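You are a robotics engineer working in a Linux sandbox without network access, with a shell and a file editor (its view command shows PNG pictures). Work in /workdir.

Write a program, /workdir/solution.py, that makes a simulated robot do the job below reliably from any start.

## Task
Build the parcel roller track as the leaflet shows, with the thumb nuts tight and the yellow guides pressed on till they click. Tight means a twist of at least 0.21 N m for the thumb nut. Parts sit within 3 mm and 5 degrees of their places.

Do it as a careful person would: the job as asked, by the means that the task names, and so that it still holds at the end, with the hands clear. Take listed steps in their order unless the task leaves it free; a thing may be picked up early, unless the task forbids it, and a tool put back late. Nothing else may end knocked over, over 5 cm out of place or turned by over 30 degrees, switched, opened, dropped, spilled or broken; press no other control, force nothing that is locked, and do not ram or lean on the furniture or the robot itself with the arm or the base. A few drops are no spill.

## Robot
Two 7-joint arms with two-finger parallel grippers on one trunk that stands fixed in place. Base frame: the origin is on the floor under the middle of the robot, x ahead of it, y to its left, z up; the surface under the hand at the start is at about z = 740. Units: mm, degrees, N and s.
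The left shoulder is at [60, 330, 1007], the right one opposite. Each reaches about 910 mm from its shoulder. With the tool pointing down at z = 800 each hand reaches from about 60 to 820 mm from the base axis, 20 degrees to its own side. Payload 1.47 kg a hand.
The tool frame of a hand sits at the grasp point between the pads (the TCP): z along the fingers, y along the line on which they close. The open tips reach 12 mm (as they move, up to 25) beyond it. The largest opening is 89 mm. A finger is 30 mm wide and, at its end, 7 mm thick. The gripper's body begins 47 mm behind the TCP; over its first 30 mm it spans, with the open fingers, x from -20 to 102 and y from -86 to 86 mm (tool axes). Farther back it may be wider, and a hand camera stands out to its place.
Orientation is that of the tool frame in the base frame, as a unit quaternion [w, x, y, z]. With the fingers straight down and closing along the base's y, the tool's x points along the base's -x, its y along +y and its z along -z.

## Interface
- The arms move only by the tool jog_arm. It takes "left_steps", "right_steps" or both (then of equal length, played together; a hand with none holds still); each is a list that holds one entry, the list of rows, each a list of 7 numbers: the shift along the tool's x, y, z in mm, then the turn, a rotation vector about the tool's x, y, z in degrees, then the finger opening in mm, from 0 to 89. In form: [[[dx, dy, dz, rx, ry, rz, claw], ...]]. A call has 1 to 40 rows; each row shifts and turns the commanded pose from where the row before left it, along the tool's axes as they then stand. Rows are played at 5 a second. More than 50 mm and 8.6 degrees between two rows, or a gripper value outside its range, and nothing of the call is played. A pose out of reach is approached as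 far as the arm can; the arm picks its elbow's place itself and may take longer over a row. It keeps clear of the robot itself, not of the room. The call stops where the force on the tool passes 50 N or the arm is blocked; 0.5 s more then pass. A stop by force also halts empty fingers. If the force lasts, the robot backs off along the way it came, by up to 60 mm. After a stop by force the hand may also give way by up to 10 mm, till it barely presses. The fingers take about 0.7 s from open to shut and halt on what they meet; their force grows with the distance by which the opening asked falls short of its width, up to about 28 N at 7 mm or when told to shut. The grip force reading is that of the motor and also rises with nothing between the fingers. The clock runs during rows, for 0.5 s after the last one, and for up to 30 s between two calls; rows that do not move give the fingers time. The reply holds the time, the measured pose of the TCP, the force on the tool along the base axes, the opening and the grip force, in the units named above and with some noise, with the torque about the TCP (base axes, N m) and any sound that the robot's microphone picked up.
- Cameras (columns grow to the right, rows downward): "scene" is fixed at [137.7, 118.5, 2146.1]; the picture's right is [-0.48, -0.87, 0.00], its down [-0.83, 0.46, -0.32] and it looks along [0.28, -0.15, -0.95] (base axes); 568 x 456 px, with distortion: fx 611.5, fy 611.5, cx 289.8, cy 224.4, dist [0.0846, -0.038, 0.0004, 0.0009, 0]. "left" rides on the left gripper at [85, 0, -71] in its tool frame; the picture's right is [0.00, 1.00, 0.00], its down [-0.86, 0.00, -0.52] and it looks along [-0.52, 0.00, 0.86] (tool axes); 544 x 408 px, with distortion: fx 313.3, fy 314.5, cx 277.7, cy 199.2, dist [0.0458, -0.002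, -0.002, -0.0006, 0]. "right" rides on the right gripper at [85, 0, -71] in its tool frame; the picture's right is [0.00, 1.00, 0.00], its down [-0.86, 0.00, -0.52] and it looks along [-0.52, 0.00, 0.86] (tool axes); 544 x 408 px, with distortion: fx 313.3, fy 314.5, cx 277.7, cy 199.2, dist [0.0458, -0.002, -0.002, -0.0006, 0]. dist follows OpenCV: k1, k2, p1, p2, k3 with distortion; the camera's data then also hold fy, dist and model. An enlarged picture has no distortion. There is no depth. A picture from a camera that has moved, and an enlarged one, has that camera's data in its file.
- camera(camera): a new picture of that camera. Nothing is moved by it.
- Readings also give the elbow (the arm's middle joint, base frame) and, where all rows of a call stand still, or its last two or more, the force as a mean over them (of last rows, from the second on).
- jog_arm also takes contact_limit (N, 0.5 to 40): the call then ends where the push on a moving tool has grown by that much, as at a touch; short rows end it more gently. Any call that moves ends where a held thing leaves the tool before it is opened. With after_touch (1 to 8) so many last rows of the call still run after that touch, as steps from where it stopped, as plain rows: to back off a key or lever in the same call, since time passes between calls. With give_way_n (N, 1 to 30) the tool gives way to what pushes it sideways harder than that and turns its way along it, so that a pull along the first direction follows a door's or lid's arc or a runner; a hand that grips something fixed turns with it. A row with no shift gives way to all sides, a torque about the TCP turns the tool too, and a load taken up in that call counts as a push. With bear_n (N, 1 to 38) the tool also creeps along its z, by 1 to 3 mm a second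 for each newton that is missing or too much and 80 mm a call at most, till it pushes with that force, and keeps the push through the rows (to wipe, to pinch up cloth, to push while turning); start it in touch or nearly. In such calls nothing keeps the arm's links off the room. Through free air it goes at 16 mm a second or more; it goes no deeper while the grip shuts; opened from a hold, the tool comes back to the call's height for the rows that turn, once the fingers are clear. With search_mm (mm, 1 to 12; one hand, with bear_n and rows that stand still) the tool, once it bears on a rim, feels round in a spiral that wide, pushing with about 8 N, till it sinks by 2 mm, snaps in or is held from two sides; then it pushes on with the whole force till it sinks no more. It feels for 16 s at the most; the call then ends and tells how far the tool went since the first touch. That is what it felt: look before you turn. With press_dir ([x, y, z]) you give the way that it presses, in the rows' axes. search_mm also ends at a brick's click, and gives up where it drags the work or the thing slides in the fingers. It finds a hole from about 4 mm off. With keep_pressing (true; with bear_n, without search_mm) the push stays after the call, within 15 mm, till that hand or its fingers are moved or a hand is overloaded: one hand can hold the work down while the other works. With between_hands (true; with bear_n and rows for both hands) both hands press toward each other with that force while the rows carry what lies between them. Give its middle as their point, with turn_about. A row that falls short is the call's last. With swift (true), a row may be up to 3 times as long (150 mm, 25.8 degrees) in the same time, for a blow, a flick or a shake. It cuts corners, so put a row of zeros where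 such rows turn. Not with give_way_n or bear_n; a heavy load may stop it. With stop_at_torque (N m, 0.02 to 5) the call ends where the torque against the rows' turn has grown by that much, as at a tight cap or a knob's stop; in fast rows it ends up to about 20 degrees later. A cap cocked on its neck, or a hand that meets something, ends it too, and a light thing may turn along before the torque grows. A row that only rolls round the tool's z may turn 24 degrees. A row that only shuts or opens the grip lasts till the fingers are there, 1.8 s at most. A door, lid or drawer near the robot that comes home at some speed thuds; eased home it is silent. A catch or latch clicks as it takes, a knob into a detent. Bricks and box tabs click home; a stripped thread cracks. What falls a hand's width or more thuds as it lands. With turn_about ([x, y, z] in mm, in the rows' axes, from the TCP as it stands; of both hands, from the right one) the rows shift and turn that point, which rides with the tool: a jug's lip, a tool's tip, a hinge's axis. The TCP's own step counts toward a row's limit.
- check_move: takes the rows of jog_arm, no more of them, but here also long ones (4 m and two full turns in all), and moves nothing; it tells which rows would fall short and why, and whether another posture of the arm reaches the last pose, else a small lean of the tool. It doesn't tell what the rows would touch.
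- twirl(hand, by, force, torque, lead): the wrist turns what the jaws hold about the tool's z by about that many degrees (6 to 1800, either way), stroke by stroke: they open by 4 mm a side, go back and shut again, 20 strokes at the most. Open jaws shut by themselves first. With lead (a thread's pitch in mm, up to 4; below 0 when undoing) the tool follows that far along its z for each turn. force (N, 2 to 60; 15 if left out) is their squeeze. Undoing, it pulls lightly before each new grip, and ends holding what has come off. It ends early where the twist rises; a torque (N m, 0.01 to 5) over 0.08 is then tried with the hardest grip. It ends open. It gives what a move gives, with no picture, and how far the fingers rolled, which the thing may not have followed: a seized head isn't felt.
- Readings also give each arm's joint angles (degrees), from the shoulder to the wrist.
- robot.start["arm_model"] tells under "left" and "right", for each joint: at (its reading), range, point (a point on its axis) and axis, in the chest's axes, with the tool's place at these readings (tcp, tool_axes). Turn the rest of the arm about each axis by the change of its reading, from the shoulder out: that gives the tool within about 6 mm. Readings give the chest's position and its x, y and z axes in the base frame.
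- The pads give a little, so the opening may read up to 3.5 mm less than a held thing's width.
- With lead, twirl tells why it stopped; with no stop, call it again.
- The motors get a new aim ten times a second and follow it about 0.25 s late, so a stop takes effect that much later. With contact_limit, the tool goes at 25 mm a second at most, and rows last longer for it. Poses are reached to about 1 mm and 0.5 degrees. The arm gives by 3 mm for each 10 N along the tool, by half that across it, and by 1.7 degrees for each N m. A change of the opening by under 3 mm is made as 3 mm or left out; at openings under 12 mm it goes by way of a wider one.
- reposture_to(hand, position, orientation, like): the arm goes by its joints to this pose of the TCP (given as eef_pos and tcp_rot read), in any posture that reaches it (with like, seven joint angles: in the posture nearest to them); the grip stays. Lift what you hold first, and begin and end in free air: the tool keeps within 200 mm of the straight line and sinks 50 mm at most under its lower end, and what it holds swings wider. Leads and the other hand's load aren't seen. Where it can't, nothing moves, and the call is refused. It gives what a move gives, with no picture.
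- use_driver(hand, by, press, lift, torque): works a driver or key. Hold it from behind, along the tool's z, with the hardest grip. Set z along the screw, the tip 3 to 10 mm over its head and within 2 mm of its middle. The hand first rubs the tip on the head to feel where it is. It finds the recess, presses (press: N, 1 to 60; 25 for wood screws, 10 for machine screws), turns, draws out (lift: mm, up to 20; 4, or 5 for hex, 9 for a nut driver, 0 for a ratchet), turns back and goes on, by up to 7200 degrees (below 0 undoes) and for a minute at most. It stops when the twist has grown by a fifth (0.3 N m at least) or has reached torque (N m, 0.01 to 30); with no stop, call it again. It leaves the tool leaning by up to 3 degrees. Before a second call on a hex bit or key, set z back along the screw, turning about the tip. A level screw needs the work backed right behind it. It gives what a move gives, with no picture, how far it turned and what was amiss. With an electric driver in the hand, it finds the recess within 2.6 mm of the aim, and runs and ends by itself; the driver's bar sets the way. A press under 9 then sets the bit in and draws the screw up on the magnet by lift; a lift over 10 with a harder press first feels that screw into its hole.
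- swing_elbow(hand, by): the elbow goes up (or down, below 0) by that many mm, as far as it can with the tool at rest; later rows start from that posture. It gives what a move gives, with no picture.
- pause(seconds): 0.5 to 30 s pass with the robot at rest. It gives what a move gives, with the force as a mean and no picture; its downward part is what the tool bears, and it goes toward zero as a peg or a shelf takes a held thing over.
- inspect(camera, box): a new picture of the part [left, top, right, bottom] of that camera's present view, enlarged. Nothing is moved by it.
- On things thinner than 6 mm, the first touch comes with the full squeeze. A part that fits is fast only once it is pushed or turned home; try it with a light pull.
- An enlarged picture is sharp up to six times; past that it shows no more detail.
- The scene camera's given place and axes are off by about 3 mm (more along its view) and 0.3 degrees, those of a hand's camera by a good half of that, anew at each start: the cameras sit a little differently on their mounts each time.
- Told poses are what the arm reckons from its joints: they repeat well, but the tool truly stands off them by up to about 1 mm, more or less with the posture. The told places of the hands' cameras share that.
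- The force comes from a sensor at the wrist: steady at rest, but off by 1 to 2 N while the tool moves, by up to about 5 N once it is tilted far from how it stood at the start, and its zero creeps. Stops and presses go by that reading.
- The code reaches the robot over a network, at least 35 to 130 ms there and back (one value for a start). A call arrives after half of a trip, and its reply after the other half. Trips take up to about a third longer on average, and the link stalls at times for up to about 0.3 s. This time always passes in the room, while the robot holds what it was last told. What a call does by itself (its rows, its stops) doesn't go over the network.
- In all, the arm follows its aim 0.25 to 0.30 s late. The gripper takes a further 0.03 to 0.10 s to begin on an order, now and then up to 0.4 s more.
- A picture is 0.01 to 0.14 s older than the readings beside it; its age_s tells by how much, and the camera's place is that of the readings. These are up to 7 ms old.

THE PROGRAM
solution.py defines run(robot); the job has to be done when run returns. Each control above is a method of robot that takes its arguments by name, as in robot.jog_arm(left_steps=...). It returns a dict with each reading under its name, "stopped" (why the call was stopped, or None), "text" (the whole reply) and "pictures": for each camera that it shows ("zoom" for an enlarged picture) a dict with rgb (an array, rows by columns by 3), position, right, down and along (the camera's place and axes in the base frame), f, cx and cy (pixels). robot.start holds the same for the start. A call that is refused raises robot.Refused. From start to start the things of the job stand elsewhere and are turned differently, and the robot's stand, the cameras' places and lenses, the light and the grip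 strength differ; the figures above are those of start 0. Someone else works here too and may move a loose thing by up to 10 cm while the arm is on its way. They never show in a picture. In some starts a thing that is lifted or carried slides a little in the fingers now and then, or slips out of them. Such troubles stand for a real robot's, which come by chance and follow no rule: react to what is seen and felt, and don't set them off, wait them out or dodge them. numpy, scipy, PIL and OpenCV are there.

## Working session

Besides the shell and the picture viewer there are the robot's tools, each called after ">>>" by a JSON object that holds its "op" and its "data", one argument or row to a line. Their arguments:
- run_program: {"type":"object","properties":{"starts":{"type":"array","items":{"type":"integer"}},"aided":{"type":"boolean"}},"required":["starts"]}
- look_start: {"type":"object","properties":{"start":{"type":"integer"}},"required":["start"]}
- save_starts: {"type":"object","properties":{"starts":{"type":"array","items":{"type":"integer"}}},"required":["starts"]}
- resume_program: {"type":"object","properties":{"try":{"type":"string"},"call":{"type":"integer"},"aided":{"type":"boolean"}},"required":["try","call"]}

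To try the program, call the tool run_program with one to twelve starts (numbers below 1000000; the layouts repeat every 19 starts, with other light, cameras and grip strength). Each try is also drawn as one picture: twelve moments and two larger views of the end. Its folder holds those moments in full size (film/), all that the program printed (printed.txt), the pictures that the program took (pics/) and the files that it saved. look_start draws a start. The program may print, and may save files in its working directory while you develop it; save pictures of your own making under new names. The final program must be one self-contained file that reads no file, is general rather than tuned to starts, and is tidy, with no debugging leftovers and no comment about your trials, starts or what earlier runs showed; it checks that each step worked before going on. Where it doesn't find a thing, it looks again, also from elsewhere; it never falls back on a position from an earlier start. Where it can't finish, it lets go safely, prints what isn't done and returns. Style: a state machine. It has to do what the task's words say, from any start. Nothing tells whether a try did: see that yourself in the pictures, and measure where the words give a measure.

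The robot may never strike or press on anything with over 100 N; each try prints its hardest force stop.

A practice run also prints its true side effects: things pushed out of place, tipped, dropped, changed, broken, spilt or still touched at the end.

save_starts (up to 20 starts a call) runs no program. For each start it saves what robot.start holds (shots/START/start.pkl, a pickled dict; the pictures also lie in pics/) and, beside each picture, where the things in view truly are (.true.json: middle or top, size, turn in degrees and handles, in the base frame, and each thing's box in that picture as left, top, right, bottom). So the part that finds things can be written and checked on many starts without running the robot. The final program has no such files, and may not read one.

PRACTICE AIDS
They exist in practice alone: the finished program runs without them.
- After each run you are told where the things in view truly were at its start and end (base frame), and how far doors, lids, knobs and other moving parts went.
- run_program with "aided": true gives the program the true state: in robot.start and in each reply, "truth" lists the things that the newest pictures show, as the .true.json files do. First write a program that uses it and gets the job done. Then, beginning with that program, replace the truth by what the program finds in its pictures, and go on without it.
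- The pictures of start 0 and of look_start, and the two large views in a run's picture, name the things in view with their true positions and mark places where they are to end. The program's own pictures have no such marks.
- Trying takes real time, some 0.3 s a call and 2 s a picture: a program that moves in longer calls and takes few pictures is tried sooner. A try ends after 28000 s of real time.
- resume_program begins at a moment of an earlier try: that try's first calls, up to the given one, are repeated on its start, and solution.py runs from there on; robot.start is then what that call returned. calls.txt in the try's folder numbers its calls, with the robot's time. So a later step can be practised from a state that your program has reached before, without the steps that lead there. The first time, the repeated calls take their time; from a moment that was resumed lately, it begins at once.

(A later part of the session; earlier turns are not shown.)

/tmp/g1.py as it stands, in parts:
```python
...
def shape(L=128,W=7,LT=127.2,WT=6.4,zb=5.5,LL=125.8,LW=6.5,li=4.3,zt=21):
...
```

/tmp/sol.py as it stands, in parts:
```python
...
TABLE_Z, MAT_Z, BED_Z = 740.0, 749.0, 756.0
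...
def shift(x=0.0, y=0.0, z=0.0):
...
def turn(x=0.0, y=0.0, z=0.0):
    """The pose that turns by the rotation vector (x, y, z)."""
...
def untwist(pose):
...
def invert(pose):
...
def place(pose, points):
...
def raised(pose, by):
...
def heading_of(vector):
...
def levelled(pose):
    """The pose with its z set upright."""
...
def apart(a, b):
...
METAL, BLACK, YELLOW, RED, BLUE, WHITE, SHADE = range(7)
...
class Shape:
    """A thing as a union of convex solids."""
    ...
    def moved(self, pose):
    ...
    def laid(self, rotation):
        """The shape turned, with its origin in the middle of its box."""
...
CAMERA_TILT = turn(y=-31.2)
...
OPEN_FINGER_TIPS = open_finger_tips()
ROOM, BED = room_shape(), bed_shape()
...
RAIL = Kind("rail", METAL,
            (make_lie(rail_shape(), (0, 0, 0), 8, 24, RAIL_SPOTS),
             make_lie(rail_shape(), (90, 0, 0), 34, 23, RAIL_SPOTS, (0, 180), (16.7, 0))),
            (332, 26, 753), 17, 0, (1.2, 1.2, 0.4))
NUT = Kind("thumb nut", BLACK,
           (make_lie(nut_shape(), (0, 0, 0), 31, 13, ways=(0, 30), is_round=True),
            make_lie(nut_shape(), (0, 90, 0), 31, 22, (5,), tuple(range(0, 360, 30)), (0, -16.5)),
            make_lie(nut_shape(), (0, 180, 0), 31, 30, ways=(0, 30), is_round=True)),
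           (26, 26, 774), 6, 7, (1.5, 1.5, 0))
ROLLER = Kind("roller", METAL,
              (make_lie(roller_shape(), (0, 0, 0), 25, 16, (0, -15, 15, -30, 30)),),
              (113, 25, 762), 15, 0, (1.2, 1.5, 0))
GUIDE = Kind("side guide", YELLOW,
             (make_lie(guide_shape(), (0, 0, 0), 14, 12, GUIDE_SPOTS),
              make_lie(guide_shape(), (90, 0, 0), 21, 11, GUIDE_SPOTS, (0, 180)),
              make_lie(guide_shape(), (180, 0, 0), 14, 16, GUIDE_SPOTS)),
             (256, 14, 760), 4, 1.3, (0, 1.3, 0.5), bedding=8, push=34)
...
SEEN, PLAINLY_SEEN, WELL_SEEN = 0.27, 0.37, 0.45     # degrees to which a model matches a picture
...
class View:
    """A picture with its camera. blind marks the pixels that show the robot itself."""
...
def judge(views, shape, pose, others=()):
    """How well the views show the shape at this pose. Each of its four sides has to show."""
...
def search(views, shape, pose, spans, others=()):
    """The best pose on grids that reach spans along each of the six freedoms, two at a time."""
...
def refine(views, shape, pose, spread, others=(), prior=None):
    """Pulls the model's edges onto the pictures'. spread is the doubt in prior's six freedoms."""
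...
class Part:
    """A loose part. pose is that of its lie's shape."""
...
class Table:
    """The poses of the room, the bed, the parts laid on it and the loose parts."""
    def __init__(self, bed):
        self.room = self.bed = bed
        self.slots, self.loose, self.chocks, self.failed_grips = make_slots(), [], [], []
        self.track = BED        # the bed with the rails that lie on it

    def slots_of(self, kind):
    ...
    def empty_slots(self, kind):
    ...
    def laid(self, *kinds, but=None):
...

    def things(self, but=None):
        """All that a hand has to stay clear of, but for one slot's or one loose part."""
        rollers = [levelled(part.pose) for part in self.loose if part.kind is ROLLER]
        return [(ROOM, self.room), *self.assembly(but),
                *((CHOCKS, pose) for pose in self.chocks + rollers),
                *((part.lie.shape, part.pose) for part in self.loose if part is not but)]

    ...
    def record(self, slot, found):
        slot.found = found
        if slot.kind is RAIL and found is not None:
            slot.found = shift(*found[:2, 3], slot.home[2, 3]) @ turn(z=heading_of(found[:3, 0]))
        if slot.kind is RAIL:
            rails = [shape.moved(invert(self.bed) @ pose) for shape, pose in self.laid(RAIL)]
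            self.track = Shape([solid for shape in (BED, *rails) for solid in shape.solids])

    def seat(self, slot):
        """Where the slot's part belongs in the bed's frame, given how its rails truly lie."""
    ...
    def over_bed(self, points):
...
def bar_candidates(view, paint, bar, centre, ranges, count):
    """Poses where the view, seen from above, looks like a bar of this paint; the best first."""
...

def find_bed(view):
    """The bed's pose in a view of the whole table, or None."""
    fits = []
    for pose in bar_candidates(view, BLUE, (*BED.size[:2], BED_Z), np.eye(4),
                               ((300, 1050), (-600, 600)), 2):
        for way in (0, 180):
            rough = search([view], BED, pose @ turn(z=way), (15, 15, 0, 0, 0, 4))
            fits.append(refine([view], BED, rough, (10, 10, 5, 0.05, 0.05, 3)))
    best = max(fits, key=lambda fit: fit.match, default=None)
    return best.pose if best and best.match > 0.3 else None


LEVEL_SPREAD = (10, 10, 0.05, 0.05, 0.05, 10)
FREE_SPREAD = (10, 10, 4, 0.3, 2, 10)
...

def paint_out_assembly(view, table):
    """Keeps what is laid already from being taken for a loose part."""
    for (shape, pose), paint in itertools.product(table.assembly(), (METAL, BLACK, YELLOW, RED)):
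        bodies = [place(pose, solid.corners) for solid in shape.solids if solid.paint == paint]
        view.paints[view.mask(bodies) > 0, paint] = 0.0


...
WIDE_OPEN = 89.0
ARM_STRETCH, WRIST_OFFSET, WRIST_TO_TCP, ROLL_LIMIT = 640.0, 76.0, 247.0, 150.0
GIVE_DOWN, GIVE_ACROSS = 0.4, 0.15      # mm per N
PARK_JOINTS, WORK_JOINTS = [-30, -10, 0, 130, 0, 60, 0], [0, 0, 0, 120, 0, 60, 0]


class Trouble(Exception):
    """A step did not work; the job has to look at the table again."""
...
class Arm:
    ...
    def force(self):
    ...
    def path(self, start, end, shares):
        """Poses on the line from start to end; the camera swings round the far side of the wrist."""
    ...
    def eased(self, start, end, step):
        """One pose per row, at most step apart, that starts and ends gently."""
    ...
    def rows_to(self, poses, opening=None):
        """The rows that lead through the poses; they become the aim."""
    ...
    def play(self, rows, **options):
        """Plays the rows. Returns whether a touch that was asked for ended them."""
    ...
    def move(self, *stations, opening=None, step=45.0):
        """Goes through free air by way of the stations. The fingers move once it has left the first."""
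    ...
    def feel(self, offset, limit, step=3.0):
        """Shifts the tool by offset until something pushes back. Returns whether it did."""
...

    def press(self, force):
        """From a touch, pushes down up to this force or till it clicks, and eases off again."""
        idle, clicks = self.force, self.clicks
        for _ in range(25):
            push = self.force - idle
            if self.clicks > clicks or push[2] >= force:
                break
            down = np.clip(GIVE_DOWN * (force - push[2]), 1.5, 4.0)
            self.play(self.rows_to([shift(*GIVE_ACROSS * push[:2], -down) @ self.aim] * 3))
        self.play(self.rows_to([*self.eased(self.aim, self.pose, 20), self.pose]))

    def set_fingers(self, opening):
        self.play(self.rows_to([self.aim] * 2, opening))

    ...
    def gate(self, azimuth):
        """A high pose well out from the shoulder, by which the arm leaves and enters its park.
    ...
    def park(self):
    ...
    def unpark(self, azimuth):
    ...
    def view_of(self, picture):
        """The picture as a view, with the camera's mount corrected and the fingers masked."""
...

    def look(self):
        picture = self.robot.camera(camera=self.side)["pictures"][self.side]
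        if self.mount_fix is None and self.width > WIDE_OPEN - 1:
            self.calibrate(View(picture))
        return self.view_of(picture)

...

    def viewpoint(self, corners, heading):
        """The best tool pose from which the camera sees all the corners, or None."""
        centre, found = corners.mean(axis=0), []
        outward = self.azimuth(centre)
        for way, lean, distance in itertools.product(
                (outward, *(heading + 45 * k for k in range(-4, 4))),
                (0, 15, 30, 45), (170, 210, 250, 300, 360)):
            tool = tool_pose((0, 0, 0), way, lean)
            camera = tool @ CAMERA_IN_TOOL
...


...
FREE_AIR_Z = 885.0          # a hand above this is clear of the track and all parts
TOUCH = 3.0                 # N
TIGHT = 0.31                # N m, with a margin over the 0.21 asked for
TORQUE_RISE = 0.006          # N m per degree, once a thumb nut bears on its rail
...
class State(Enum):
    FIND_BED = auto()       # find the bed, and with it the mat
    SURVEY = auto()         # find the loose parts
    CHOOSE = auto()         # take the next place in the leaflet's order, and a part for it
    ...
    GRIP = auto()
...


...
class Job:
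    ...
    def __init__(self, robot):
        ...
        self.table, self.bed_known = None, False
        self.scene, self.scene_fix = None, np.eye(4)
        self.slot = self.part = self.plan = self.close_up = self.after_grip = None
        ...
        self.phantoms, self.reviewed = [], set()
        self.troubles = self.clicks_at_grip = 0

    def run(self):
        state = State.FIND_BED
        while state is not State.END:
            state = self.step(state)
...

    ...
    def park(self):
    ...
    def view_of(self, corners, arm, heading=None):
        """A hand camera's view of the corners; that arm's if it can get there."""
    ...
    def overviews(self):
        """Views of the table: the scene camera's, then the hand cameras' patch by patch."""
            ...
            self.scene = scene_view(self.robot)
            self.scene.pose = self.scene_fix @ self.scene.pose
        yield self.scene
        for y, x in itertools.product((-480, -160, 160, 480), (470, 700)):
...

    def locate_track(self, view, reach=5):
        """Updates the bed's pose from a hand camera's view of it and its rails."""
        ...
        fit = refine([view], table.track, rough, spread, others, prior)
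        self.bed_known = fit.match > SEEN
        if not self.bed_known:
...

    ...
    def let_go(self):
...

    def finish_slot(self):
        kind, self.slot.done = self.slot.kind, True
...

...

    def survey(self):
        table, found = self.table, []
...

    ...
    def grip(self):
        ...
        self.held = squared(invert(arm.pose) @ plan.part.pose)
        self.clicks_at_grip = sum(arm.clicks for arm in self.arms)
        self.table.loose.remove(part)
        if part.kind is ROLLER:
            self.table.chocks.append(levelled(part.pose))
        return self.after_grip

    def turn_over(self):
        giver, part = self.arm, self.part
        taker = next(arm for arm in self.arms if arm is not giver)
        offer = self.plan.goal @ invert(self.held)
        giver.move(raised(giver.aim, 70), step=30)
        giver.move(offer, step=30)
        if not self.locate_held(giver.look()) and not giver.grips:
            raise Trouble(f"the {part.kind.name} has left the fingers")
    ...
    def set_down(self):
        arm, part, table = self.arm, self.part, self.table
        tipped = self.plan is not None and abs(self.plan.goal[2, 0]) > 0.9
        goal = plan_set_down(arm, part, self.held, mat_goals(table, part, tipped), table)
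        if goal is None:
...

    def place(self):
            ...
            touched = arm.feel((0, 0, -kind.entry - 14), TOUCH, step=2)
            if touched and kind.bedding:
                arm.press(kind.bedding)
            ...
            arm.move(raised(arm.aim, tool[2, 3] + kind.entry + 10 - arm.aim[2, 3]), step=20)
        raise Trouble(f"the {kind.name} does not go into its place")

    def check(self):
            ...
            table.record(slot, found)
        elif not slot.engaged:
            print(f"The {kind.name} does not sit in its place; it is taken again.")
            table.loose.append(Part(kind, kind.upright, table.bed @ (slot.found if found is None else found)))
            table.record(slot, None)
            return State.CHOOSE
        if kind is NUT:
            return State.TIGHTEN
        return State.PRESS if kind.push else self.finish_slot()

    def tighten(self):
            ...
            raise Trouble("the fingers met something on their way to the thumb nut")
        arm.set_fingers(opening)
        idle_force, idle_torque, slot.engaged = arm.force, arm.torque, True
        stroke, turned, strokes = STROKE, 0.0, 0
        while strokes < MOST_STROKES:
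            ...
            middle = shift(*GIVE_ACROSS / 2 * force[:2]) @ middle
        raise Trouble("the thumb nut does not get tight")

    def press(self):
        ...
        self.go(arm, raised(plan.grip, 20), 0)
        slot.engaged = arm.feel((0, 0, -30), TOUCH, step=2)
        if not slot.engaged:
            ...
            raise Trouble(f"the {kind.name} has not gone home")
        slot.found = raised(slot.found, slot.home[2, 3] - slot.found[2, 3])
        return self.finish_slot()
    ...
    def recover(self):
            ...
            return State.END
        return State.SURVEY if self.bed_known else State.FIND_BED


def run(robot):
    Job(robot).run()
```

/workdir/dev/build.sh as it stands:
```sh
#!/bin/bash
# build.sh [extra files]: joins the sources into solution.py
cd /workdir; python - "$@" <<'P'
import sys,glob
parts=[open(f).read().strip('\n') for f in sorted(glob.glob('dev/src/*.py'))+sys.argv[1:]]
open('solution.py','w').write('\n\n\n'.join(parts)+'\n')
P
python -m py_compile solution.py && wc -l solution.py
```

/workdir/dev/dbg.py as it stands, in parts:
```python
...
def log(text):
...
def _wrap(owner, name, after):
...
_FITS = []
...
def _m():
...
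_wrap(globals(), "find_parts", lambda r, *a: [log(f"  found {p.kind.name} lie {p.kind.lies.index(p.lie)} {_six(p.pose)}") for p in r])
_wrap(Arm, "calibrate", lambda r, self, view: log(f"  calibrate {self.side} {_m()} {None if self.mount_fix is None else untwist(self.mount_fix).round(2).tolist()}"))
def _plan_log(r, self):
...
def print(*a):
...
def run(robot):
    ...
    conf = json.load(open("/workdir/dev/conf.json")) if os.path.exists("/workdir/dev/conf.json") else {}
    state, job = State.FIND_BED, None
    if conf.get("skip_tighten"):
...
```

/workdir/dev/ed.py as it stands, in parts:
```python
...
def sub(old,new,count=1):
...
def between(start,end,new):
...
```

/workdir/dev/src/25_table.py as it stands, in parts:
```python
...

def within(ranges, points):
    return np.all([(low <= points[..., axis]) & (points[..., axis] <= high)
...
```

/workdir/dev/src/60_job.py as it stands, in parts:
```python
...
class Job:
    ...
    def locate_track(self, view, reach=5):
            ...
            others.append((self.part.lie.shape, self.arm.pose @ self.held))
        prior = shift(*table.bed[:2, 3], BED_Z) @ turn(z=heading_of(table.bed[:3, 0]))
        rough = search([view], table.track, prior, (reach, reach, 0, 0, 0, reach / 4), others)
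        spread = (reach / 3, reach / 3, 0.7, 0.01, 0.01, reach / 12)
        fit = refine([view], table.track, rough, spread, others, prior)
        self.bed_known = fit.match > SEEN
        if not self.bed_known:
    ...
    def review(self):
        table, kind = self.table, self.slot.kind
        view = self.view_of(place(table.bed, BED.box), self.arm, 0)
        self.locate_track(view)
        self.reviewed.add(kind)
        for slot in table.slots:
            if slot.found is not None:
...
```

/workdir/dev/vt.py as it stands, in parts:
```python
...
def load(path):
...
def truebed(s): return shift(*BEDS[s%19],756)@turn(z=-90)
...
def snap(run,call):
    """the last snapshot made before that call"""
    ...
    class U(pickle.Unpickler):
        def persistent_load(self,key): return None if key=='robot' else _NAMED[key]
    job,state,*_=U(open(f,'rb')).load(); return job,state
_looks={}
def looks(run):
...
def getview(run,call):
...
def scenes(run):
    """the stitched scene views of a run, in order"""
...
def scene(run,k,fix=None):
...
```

```bash
cd /workdir; for r in 022_start5 022_start8 022_start10 022_start11 022_start12 022_start13 022_start15 022_start17; do grep -B2 -A1 '^PLACE.*rail' runs/$r/log.txt | grep -o 'F=\[[^]]*\]' | tr '\n' ' '; echo; done; grep -h -m1 -o 'stopped in row.*as was asked.*' runs/022_start5/log.txt
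```

```text
F=[-0.1, -0.4, 0.1] F=[-1.4, -1.4, 4.7] F=[0.2, -0.1, -2.2] F=[0.1, 0.1, -0.2] F=[-0.2, 0.7, -0.1] F=[0.2, -0.2, -2.5] 
F=[0.4, -0.1, 0.2] F=[-1.9, 1.9, 4.3] F=[0.4, -0.2, -1.8] F=[0.2, -0.3, 0.2] F=[0.5, -0.3, 0.3] F=[0.4, -0.1, -1.7] 
F=[0.1, -0.5, 0.2] F=[-0.6, -0.8, 0.2] F=[0.0, -0.3, -2.3] F=[0.0, -0.3, -0.1] F=[0.1, 0.3, 0.0] F=[0.0, 0.0, -2.1] 
F=[0.1, 0.2, -0.3] F=[-1.2, -0.7, 3.0] F=[-0.1, 0.3, -2.3] F=[0.1, -0.3, 0.0] F=[0.1, -0.4, 0.2] F=[-0.2, 0.0, -2.2] 
F=[0.1, -0.3, 0.6] F=[-0.7, -0.5, 0.2] F=[0.1, 0.0, -2.4] F=[0.2, -0.1, 0.2] F=[0.1, -0.9, 1.7] F=[0.0, 0.0, -2.3] 
F=[0.3, -0.6, -0.4] F=[0.1, -0.6, 0.1] F=[0.0, 0.2, -2.1] F=[0.2, -0.2, -0.6] F=[-1.1, 0.0, 2.1] F=[-0.1, 0.0, -2.8] 
F=[0.2, 0.1, 0.1] F=[0.2, 0.2, 0.1] F=[0.1, 0.2, -2.3] F=[0.0, 0.4, -0.1] F=[0.0, 0.0, 0.0] F=[-0.1, 0.3, -2.4] 
F=[0.0, -0.6, 0.5] F=[0.4, -0.8, 0.5] F=[0.1, -0.5, -1.8] F=[0.1, -0.2, 0.2] F=[0.0, 0.4, 0.5] F=[-0.1, -0.4, -1.8] 
stopped in row 14 (right hand): the force on the tool changed by as much as was asked; the commanded pose now lies on the row's line, as far along as the tool got 
```

```bash
cd /workdir; python - <<'E'
import sys; sys.path.insert(0,'dev')
from ed import *
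# ---- arm ----
sub('''GIVE_DOWN, GIVE_ACROSS = 0.4, 0.15      # mm per N
''','''GIVE_DOWN, GIVE_ACROSS = 0.4, 0.15      # mm per N
TOUCH, TUG = 3.0, 7.0                   # N
''')
sub('''TOUCH = 3.0                 # N
''','')
between("    def press(self, force):","    def set_fingers(",'''    def tug(self, height):
        """Lifts what is held by height, gently. Returns whether it came, and was not held fast."""
        return not self.feel((0, 0, height), TUG + max(self.force[2], 0.0))

    def press(self, force):
        """From a touch, pushes down up to this force and eases off. Returns whether it clicked.

        It gives up where the fingers begin to slide off.
        """
        start, idle, clicks = self.pose, self.force, self.clicks
        for _ in range(25):
            push = self.force - idle
            if self.clicks > clicks or push[2] >= force or math.dist(start[:2, 3], self.pose[:2, 3]) > 3:
                break
            down = np.clip(GIVE_DOWN * (force - push[2]), 1.5, 4.0)
            self.play(self.rows_to([shift(*GIVE_ACROSS * push[:2], -down) @ self.aim] * 3))
        self.play(self.rows_to([*self.eased(self.aim, self.pose, 20), self.pose]))
        return self.clicks > clicks

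''')
between("    def look(self):\n        picture","    def viewpoint(",'''    def picture(self):
        return self.robot.camera(camera=self.side)["pictures"][self.side]

    def look(self):
        return self.view_of(self.picture())

    def calibrate(self):
        """Finds how the camera truly sits, from how it sees the open fingers over several grounds."""
        views = []
        for lean, azimuth in itertools.product((40, 20), (-20, 0, 20)):
            self.unpark(azimuth)
            self.move(self.gate(azimuth) @ turn(y=lean), opening=WIDE_OPEN)
            views.append(View(self.picture()))
            views[-1].pose = camera = invert(self.pose) @ views[-1].pose
            if len(views) % 3 == 0 and (fit := fit_finger_tips(views)).match > WELL_SEEN:
                self.mount_fix = invert(camera) @ CAMERA_TILT @ invert(fit.pose) @ camera
                break
        self.move(self.gate(azimuth))
        self.park()

''')
sub('''def paint_out_assembly(view, table):''','''def fit_finger_tips(views):
    """The open finger tips as views show them whose poses are given in the tool frame."""
    starts = [search(views, OPEN_FINGER_TIPS, CAMERA_TILT @ shift(z=depth), (6, 6, 0, 0, 0, 0))
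              for depth in range(-8, 9, 2)]
    return max((refine(views, OPEN_FINGER_TIPS, start, (4, 4, 4, 0.05, 0.05, 0.2), prior=CAMERA_TILT)
                for start in starts), key=lambda fit: fit.match)


def paint_out_assembly(view, table):''')
between("def find_bed(view):","LEVEL_SPREAD =",'''def find_track(view, track):
    """The pose of the track, which is the bed with any rails, in a view of the table; or None."""
    fits = []
    for pose in bar_candidates(view, BLUE, (*BED.size[:2], BED_Z), np.eye(4),
                               ((300, 1050), (-600, 600)), 2):
        for way in (0, 180):
            rough = search([view], track, pose @ turn(z=way), (15, 15, 0, 0, 0, 4))
            fits.append(refine([view], track, rough, (10, 10, 5, 0.05, 0.05, 3)))
    best = max(fits, key=lambda fit: fit.match, default=None)
    return best.pose if best and best.match > SEEN else None


''')
# ---- job ----
sub('''    FIND_BED = auto()       # find the bed, and with it the mat
''','''    CALIBRATE = auto()      # find how the hand cameras sit
    FIND_BED = auto()       # find the bed, and with it the mat
    CHECK_BED = auto()      # look at it closely
''')
sub("self.scene, self.scene_fix = None, np.eye(4)","self.scene = self.scene_fix = self.bed_in_scene = None")
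sub("        self.troubles = self.clicks_at_grip = 0\n","        self.troubles = 0\n")
sub("        state = State.FIND_BED\n        while","        state = State.CALIBRATE\n        while")
sub('''            self.scene.pose = self.scene_fix @ self.scene.pose
''','''            if self.scene_fix is not None:
                self.scene.pose = self.scene_fix @ self.scene.pose
''')
sub("def locate_track(self, view, reach=5):","def locate_track(self, view, reach=5, least=SEEN):")
sub("self.bed_known = fit.match > SEEN","self.bed_known = fit.match > least")
between("    def finish_slot(self):","    def survey(self):",'''    def leave_in(self, slot, fast):
        """Lets go of the part in the slot; fast tells whether it has caught there."""
        self.let_go()
        self.slot, slot.engaged = slot, fast
        self.table.record(slot, raised(self.table.seat(slot), slot.kind.proud))
        return State.CHECK

    def take_again(self, found, why):
        """Counts the slot's part as loose again, where it was found."""
        slot, table = self.slot, self.table
        print(f"The {slot.kind.name} {why}; it is taken again.")
        table.loose.append(Part(slot.kind, slot.kind.upright, table.bed @ found))
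        table.record(slot, None)
        return State.CHOOSE

    def finish_slot(self):
        kind, self.slot.done = self.slot.kind, True
        if kind in self.reviewed or not all(slot.done for slot in self.table.slots_of(kind)):
            return State.CHOOSE
        return State.REVIEW

    # ---- states ----

    def calibrate(self):
        for arm in self.arms:
            arm.park()
        for self.arm in self.arms:
            self.arm.calibrate()
        return State.FIND_BED

    def find_bed(self):
        self.scene = None
        for view in self.overviews():
            seen = find_track(view, self.table.track if self.table else BED)
            if seen is not None:
                self.bed_in_scene = seen if view is self.scene else None
                self.table = self.table or Table(seen)
                self.table.bed = seen
                return State.CHECK_BED
        raise Trouble("the bed is nowhere to be seen")

    def check_bed(self):
        table = self.table
        self.locate_track(self.view_of(place(table.bed, BED.box), self.arm, 0), 12, PLAINLY_SEEN)
        if self.scene_fix is None:
            table.room = raised(table.bed, BED_Z - table.bed[2, 3])
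            self.scene_fix = np.eye(4) if self.bed_in_scene is None else table.bed @ invert(self.bed_in_scene)
            self.scene.pose = self.scene_fix @ self.scene.pose
        return State.SURVEY

''')
sub('''        self.room = self.bed = bed
''','''        self.room = self.bed = shift(*bed[:2, 3], BED_Z) @ turn(z=heading_of(bed[:3, 0]))
''')
sub('''        self.clicks_at_grip = sum(arm.clicks for arm in self.arms)
        self.table.loose.remove(part)
        if part.kind is ROLLER:
            self.table.chocks.append(levelled(part.pose))
        return self.after_grip
''','''        self.table.loose.remove(part)
        if part.kind is ROLLER and not self.table.over_bed(part.pose[:3, 3]):
            self.table.chocks.append(levelled(part.pose))
        if arm.tug(12):
            return self.after_grip
        for slot in self.table.empty_slots(part.kind):
            if apart(part.pose, self.table.bed @ slot.home) < 10:
                return self.leave_in(slot, fast=True)
        self.let_go()
        self.phantoms.append(part)
        raise Trouble(f"the {part.kind.name} is held fast")
''')
sub('''        tipped = self.plan is not None and abs(self.plan.goal[2, 0]) > 0.9
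''','''        if not arm.tug(12):
            raise Trouble(f"the {part.kind.name} is held fast")
        tipped = self.plan is not None and abs(self.plan.goal[2, 0]) > 0.9
''')
between("            if touched and kind.bedding:","        raise Trouble(f\"the {kind.name} does not go",'''            clicked = touched and kind.bedding > 0 and arm.press(kind.bedding)
            if clicked or (touched and arm.pose[2, 3] - tool[2, 3] < leeway):
                return self.leave_in(slot, fast=clicked)
            if not arm.tug(max(tool[2, 3] + kind.entry + 10 - arm.aim[2, 3], 6)):
                return self.leave_in(slot, fast=True)
''')
between("        elif not slot.engaged:\n            print(","        if kind is NUT:\n            return State.TIGHTEN",'''        elif not slot.engaged:
            return self.take_again(slot.found if found is None else found, "does not sit in its place")
''')
sub('''        raise Trouble("the thumb nut does not get tight")
''','''        arm.set_fingers(opening)
        return self.take_again(slot.found, "does not get tight")
''')
between("        slot.engaged = arm.feel((0, 0, -30)","        slot.found = raised(slot.found, slot.home",'''        if not arm.feel((0, 0, -30), TOUCH, step=2):
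            raise Trouble(f"the {kind.name} is not under the fingers")
        slot.engaged |= arm.press(kind.push)
        high = arm.pose[2, 3] - plan.grip[2, 3] + slot.found[2, 3] - slot.home[2, 3]
        arm.move(raised(arm.aim, 25))
        if not slot.engaged and (kind is GUIDE or high > 2.8):
            return self.take_again(slot.found, "has not gone home")
''')
sub('''        return State.SURVEY if self.bed_known else State.FIND_BED


def run''','''        if self.table is None:
            return State.CALIBRATE
        return State.CHECK_BED if self.bed_known else State.FIND_BED


def run''')
sub('''_wrap(Arm, "calibrate", lambda r, self, view: log(f"  calibrate {self.side} {_m()} {None if self.mount_fix is None else untwist(self.mount_fix).round(2).tolist()}"))''',
'''_wrap(globals(), "fit_finger_tips", lambda r, views: log(f"  tips {len(views)} {r.match:.2f} {[round(f.match, 2) for f, _ in _FITS[-9:]]} singly {[round(judge([v], OPEN_FINGER_TIPS, r.pose).match, 2) for v in views]}"))
_wrap(Arm, "calibrate", lambda r, self: log(f"  calibrate {self.side} {None if self.mount_fix is None else untwist(self.mount_fix).round(2).tolist()}"))''')
sub("state, job = State.FIND_BED, None","state, job = State.CALIBRATE, None")
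E
grep -h -A3 '^REVIEW' runs/022_*/log.txt | grep track | awk '{print $3}' | sort | head -5
cat > /tmp/b1.py <<'E'
import sys,time; sys.path.insert(0,'/workdir/dev')
from vt import *
import sol
F=[]; old=sol.refine
def rf(*a,**k):
    r=old(*a,**k); F.append(r); return r
sol.refine=rf
for run in sorted(os.listdir('runs')):
    if run<'019' or run[:3]=='021': continue
    calls=[int(l.split()[2]) for l in open(f'runs/{run}/log.txt') if l.startswith('SURVEY')]
    for k in range(min(len(scenes(run)),len(calls),3)):
        try: job,_=snap(run,calls[k]+1)
        except Exception as e: continue
        v=scene(run,k); F.clear(); p=find_track(v,job.table.track)
        print(run,k,sum(s.found is not None for s in job.table.slots),[round(f.match,2) for f in F],None if p is None else untwist(invert(truebed(int(run.split('start')[1])))@p).round(1))
E
python /tmp/b1.py
```

```text
0.47/143
0.52/451
0.54/143
0.54/145
0.56/144
019_start1 0 0 [0.5, 0.77, 0.15, 0.24] [ 4.8 -3.7 -1.9 -0.   0.   0. ]
019_start1 1 0 [0.5, 0.77, 0.15, 0.24] [ 4.8 -3.7 -1.9 -0.   0.   0. ]
019_start1 2 0 [0.5, 0.77, 0.15, 0.24] [ 4.8 -3.7 -1.9 -0.   0.   0. ]
019_start11 0 0 [0.47, 0.75, 0.26, 0.12] [-2.5  0.2 -2.9  0.   0.   0. ]
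019_start11 1 12 [0.43, 0.46, 0.27, 0.28] [-2.  -0.9  0.5  0.   0.  -0.1]
019_start11 2 15 [0.24, 0.26] None
019_start4 0 0 [0.5, 0.77, 0.25, 0.14] [-4.2  0.8  1.6  0.   0.  -0. ]
019_start4 1 14 [0.3, 0.36] [-3.6  0.9  0.2  0.   0.   0.1]
019_start4 2 14 [0.3, 0.36] [-3.6  0.9  0.2  0.   0.   0.1]
019_start9 0 0 [0.51, 0.77, 0.23, 0.12] [11.  -9.  -4.7 -0.   0.  -0. ]
019_start9 1 11 [0.43, 0.5, 0.22, 0.22] [11.4 -9.5 -3.6 -0.  -0.   0. ]
019_start9 2 15 [0.23, 0.25] None
020_start1 0 0 [0.5, 0.77, 0.15, 0.24] [ 4.8 -3.7 -1.9 -0.   0.   0. ]
020_start11 0 0 [0.47, 0.75, 0.26, 0.12] [-2.5  0.2 -2.9  0.   0.   0. ]
020_start4 0 0 [0.5, 0.77, 0.25, 0.14] [-4.2  0.8  1.6  0.   0.  -0. ]
020_start4 1 3 [0.56, 0.67, 0.23, 0.21] [-3.6  0.5  0.7 -0.  -0.  -0.3]
020_start4 2 12 [0.5, 0.56, 0.26, 0.29] [-3.7 -0.9  1.2  0.   0.  -0.2]
020_start5 0 0 [0.5, 0.77, 0.25, 0.14] [ 6.8 -0.6 -6.3 -0.   0.  -0. ]
020_start5 1 13 [0.33, 0.4] [ 6.5 -1.7 -6.1  0.  -0.  -0.1]
020_start5 2 13 [0.33, 0.4] [ 6.5 -1.7 -6.1  0.  -0.  -0.1]
022_start10 0 0 [0.47, 0.74, 0.24, 0.14] [ 0.9  8.4  5.3  0.   0.  -0.1]
022_start11 0 0 [0.47, 0.75, 0.26, 0.12] [-2.5  0.2 -2.9  0.   0.   0. ]
022_start12 0 0 [0.51, 0.77, 0.2, 0.14] [-8.4 -1.6 -1.7 -0.   0.   0. ]
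022_start13 0 0 [0.53, 0.78, 0.21, 0.16] [ 2.4 -3.1 -3.6 -0.   0.   0.2]
022_start15 0 0 [0.48, 0.74, 0.23, 0.12] [-2.5 10.1  5.3  0.   0.  -0.2]
022_start15 1 10 [0.46, 0.56, 0.14, 0.16] [-1.9  8.4  5.3  0.   0.  -0.1]
022_start15 2 14 [0.31, 0.39] [-2.1  8.6  4.7  0.   0.  -0. ]
022_start17 0 0 [0.47, 0.74, 0.24, 0.12] [-6.5 -0.5 -1.1 -0.   0.   0.3]
022_start17 1 4 [0.53, 0.65, 0.25, 0.25] [  22.4 -118.    -1.2    0.     0.    42.1]
022_start17 2 4 [0.55, 0.42, 0.12, 0.12] [-139.8  -98.6   -0.5    0.    -0.    91.1]
022_start5 0 0 [0.5, 0.77, 0.25, 0.14] [ 6.8 -0.6 -6.3 -0.   0.  -0. ]
022_start5 1 14 [0.34, 0.39] [ 6.6 -1.2 -6.1  0.  -0.   0.1]
022_start5 2 14 [0.34, 0.39] [ 6.5 -1.1 -6.1  0.  -0.   0.1]
022_start8 0 0 [0.45, 0.71, 0.21, 0.13] [11.4 -3.2 -0.2 -0.  -0.   0.3]
```

```bash
cd /workdir; python - <<'E'
import sys; sys.path.insert(0,'dev')
from ed import *
sub('''            rails = [shape.moved(invert(self.bed) @ pose) for shape, pose in self.laid(RAIL)]
            self.track = Shape([solid for shape in (BED, *rails) for solid in shape.solids])
''','''            self.track = self.built(RAIL)
''')
sub('''    def things(self, but=None):''','''    def built(self, *kinds):
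        """The bed with what is laid on it, as one shape."""
        parts = [shape.moved(invert(self.bed) @ pose) for shape, pose in self.laid(*kinds)]
        return Shape([solid for shape in (BED, *parts) for solid in shape.solids])

    def things(self, but=None):''')
sub("find_track(view, self.table.track if self.table else BED)","find_track(view, self.table.built() if self.table else BED)")
sub("which is the bed with any rails,","which is the bed with what is on it,")
sub("self.arm, 0), 12, PLAINLY_SEEN)","self.arm, 0), 28, PLAINLY_SEEN)")
E
sed -i 's/job.table.track/job.table.built()/; s/if run<.019. or/if run<"019" or run[:3]=="020" and run[-1] in "14" and run!="020_start4" or/' /tmp/b1.py; time python /tmp/b1.py | grep -v '^\S* 0 0'
cat > /tmp/b2.py <<'E'
import sys,time; sys.path.insert(0,'/workdir/dev')
from vt import *
import sol
F=[]; old=sol.refine
def rf(*a,**k):
    r=old(*a,**k); F.append(r); return r
sol.refine=rf
rng=np.random.default_rng(0)
for run in "022_start5 022_start8 022_start10 022_start11 022_start13".split():
  for c in looks(run):
    job,state=snap(run,c)
    if state is State.FIND_BED: job,_=snap(run,c+1)
    elif state is not State.REVIEW: continue
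    v=getview(run,c); b=job.table.bed; out=[]
    for k in range(5):
        job.table.bed=b@shift(*rng.uniform(-26,26,2))@turn(z=rng.uniform(-2,2))
        try: job.locate_track(v,28,PLAINLY_SEEN)
        except Trouble: pass
        out.append(f'{F[-1].match:.2f}/{apart(F[-1].pose,b):.1f}')
    print(run,c,sum(s.found is not None for s in job.table.slots),out)
E
python /tmp/b2.py
```

```text
019_start1 1 0 [0.5, 0.77, 0.15, 0.24] [ 4.8 -3.7 -1.9 -0.   0.   0. ]
019_start1 2 0 [0.5, 0.77, 0.15, 0.24] [ 4.8 -3.7 -1.9 -0.   0.   0. ]
019_start11 1 12 [0.51, 0.59, 0.27, 0.3] [-1.5 -0.8 -0.2  0.   0.  -0.1]
019_start11 2 15 [0.57, 0.62] [-1.4 -0.2 -2.6  0.   0.  -0. ]
019_start4 1 14 [0.41, 0.66] [-3.6  0.7  1.3  0.   0.   0.1]
019_start4 2 14 [0.41, 0.66] [-3.6  0.7  1.3  0.   0.   0.1]
019_start9 1 11 [0.49, 0.63, 0.18, 0.25] [11.6 -9.7 -3.  -0.  -0.   0. ]
019_start9 2 15 [0.59, 0.68] [11.  -9.2 -5.2 -0.  -0.   0. ]
020_start4 1 3 [0.53, 0.69, 0.23, 0.2] [-3.6  0.5  0.7 -0.  -0.  -0.3]
020_start4 2 12 [0.58, 0.65, 0.27, 0.32] [-3.6 -1.   1.4  0.  -0.  -0.2]
020_start5 1 13 [0.5, 0.54] [ 6.5 -1.6 -7.4  0.  -0.  -0.2]
020_start5 2 13 [0.49, 0.54] [ 6.5 -1.6 -7.3  0.  -0.  -0.2]
022_start15 1 10 [0.45, 0.64, 0.15, 0.16] [-1.8  8.4  5.4  0.   0.  -0.1]
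022_start15 2 14 [0.45, 0.6] [-2.   8.6  4.1  0.   0.  -0. ]
022_start17 1 4 [0.5, 0.66, 0.24, 0.23] [  22.4 -118.    -1.2    0.     0.    42.1]
022_start17 2 4 [0.58, 0.41, 0.12, 0.12] [-139.8  -98.6   -0.6    0.    -0.    91.1]
022_start5 1 14 [0.43, 0.63] [ 6.6 -1.1 -7.   0.  -0.   0.1]
022_start5 2 14 [0.43, 0.63] [ 6.5 -1.1 -6.9  0.  -0.   0.1]
real	1m7.434s
user	1m44.557s
sys	0m2.339s
```

```bash
cd /workdir; python - <<'E'
s=open('dev/vt.py').read()
s=s.replace("job,state,*_=U(open(f,'rb')).load(); return job,state","job,*_=U(open(f,'rb')).load(); return job,State[os.path.basename(f)[5:-4]]")
open('dev/vt.py','w').write(s)
E
python /tmp/b2.py
```

```text
022_start5 15 0 ['0.69/0.0', '0.69/0.0', '0.69/0.0', '0.69/0.0', '0.69/0.0']
022_start5 45 2 ['0.65/1.3', '0.65/1.3', '0.65/1.3', '0.65/1.3', '0.65/1.3']
022_start5 188 6 ['0.58/1.2', '0.59/1.2', '0.55/1.2', '0.61/1.3', '0.59/1.3']
022_start5 288 13 ['0.47/0.3', '0.46/0.3', '0.46/0.3', '0.51/0.3', '0.48/0.2']
022_start8 15 0 ['0.60/0.0', '0.60/0.0', '0.60/0.0', '0.60/0.0', '0.60/0.0']
022_start8 45 2 ['0.66/0.5', '0.66/0.5', '0.66/0.5', '0.66/0.5', '0.66/0.5']
022_start8 191 6 ['0.58/0.4', '0.58/0.4', '0.58/0.4', '0.63/0.4', '0.59/0.4']
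022_start8 304 13 ['0.50/0.4', '0.43/0.4', '0.42/0.4', '0.45/0.5', '0.42/0.4']
022_start8 366 15 ['0.37/1.1', '0.20/1.0', '0.13/1.1', '0.30/1.2', '0.29/1.2']
022_start8 401 16 ['0.08/0.3', '0.11/0.3', '0.10/0.2', '0.09/0.3', '0.17/0.3']
022_start10 15 0 ['0.70/0.0', '0.70/0.0', '0.70/0.0', '0.70/0.0', '0.70/0.0']
022_start10 45 2 ['0.68/0.3', '0.68/0.3', '0.68/0.3', '0.68/0.3', '0.68/0.3']
022_start10 201 6 ['0.54/0.7', '0.59/0.6', '0.55/0.7', '0.55/0.7', '0.54/0.7']
022_start10 307 13 ['0.53/0.6', '0.51/0.6', '0.53/0.6', '0.60/0.6', '0.53/0.6']
022_start10 368 15 ['0.29/0.2', '0.19/0.2', '0.31/0.2', '0.14/0.2', '0.18/0.3']
022_start10 404 16 ['0.42/0.3', '0.19/0.3', '0.54/0.3', '0.18/0.4', '0.19/0.3']
022_start11 15 0 ['0.67/0.0', '0.67/0.0', '0.67/0.0', '0.67/0.0', '0.67/0.0']
022_start11 45 2 ['0.64/1.0', '0.64/1.0', '0.64/1.0', '0.64/1.0', '0.64/1.0']
022_start11 186 6 ['0.61/1.4', '0.62/1.5', '0.62/1.4', '0.60/1.4', '0.61/1.4']
022_start11 296 13 ['0.57/0.5', '0.55/0.5', '0.55/0.4', '0.61/0.5', '0.53/0.4']
022_start11 384 15 ['0.28/0.9', '0.36/1.1', '0.18/1.0', '0.19/1.0', '0.35/0.8']
022_start11 420 16 ['0.07/0.9', '0.09/0.8', '0.10/0.8', '0.17/0.8', '0.20/0.9']
022_start13 15 0 ['0.67/0.0', '0.67/0.0', '0.67/0.0', '0.67/0.0', '0.67/0.0']
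022_start13 45 2 ['0.68/0.4', '0.68/0.4', '0.68/0.4', '0.68/0.4', '0.68/0.4']
022_start13 190 6 ['0.61/0.3', '0.57/0.3', '0.59/0.3', '0.59/0.3', '0.60/0.3']
022_start13 290 13 ['0.53/0.2', '0.64/0.2', '0.51/0.2', '0.52/0.2', '0.56/0.2']
022_start13 354 15 ['0.12/0.4', '0.12/0.4', '0.17/0.4', '0.19/0.5', '0.17/0.5']
022_start13 390 16 ['0.09/0.3', '0.22/0.2', '0.09/0.4', '0.06/0.4', '0.16/0.3']
```

```bash
cd /workdir; python - <<'E'
import sys; sys.path.insert(0,'dev')
from ed import *
sub("def locate_track(self, view, reach=5, least=SEEN):","def locate_track(self, view, least=SEEN):")
sub('''        rough = search([view], table.track, prior, (reach, reach, 0, 0, 0, reach / 4), others)
        spread = (reach / 3, reach / 3, 0.7, 0.01, 0.01, reach / 12)
        fit = refine([view], table.track, rough, spread, others, prior)
''','''        rough = search([view], table.track, prior, (5, 5, 0, 0, 0, 1.25), others)
        fit = refine([view], table.track, rough, (1.7, 1.7, 0.7, 0.01, 0.01, 0.4), others, prior)
''')
sub('''        self.locate_track(self.view_of(place(table.bed, BED.box), self.arm, 0), 28, PLAINLY_SEEN)
''','''        view = self.view_of(place(table.bed, BED.box), self.arm, 0)
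        table.bed = search([view], table.built(), on_mat(table.bed), (28, 28, 0, 0, 0, 4))
        self.locate_track(view, PLAINLY_SEEN)
''')
sub("        prior = shift(*table.bed[:2, 3], BED_Z) @ turn(z=heading_of(table.bed[:3, 0]))\n","        prior = on_mat(table.bed)\n")
sub("self.room = self.bed = shift(*bed[:2, 3], BED_Z) @ turn(z=heading_of(bed[:3, 0]))","self.room = self.bed = on_mat(bed)")
sub("table.room = raised(table.bed, BED_Z - table.bed[2, 3])","table.room = on_mat(table.bed)")
sub('''def within(ranges, points):''','''def on_mat(bed):
    """The bed's pose, set level and at the height that it has on the mat."""
    return raised(levelled(bed), BED_Z - bed[2, 3])


def within(ranges, points):''')
E
sed -i 's/try: job.locate_track(v,28,PLAINLY_SEEN)/job.table.bed=search([v],job.table.built(),on_mat(job.table.bed),(28,28,0,0,0,4))\n        try: job.locate_track(v,PLAINLY_SEEN)/; s/range(5)/range(3)/' /tmp/b2.py; time python /tmp/b2.py;  dev/build.sh dev/dbg.py; cat dev/conf.json
```

```text
022_start5 15 0 ['0.69/0.0', '0.69/0.0', '0.69/0.0']
022_start5 45 2 ['0.65/1.3', '0.65/1.3', '0.65/1.3']
022_start5 188 6 ['0.64/1.3', '0.64/1.3', '0.64/1.3']
022_start5 288 13 ['0.59/0.3', '0.59/0.3', '0.59/0.3']
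022_start8 15 0 ['0.60/0.0', '0.60/0.0', '0.60/0.0']
022_start8 45 2 ['0.66/0.5', '0.66/0.5', '0.66/0.5']
022_start8 191 6 ['0.69/0.4', '0.69/0.4', '0.69/0.4']
022_start8 304 13 ['0.52/0.4', '0.52/0.4', '0.52/0.4']
022_start8 366 15 ['0.60/1.1', '0.60/1.1', '0.60/1.1']
022_start8 401 16 ['0.46/0.3', '0.47/0.3', '0.47/0.3']
022_start10 15 0 ['0.70/0.0', '0.70/0.0', '0.70/0.0']
022_start10 45 2 ['0.68/0.3', '0.68/0.3', '0.68/0.3']
022_start10 201 6 ['0.64/0.6', '0.64/0.7', '0.64/0.6']
022_start10 307 13 ['0.65/0.6', '0.64/0.6', '0.64/0.6']
022_start10 368 15 ['0.67/0.2', '0.68/0.2', '0.66/0.2']
022_start10 404 16 ['0.62/0.3', '0.60/0.3', '0.59/0.3']
022_start11 15 0 ['0.67/0.0', '0.67/0.0', '0.67/0.0']
022_start11 45 2 ['0.64/1.0', '0.64/1.0', '0.64/1.0']
022_start11 186 6 ['0.70/1.5', '0.70/1.5', '0.70/1.5']
022_start11 296 13 ['0.66/0.5', '0.66/0.5', '0.66/0.5']
022_start11 384 15 ['0.63/1.0', '0.64/1.0', '0.64/1.0']
022_start11 420 16 ['0.54/0.9', '0.54/0.9', '0.55/0.9']
022_start13 15 0 ['0.67/0.0', '0.67/0.0', '0.67/0.0']
022_start13 45 2 ['0.68/0.4', '0.68/0.4', '0.68/0.4']
022_start13 190 6 ['0.67/0.3', '0.67/0.3', '0.67/0.3']
022_start13 290 13 ['0.66/0.2', '0.66/0.2', '0.66/0.2']
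022_start13 354 15 ['0.65/0.4', '0.65/0.4', '0.66/0.5']
022_start13 390 16 ['0.53/0.3', '0.58/0.3', '0.53/0.3']
2191 solution.py
{"troubles": 9, "clock": 1900}
real	1m19.267s
user	2m3.755s
sys	0m5.558s
```

```bash
cd /workdir; python - <<'E'
import sys; sys.path.insert(0,'dev')
from ed import *
sub('''        for self.arm in self.arms:
            self.arm.calibrate()
''','''        for arm in self.arms[::-1]:
            self.arm = arm
            arm.calibrate()
''')
E
dev/build.sh dev/dbg.py
```

```text
2192 solution.py
```

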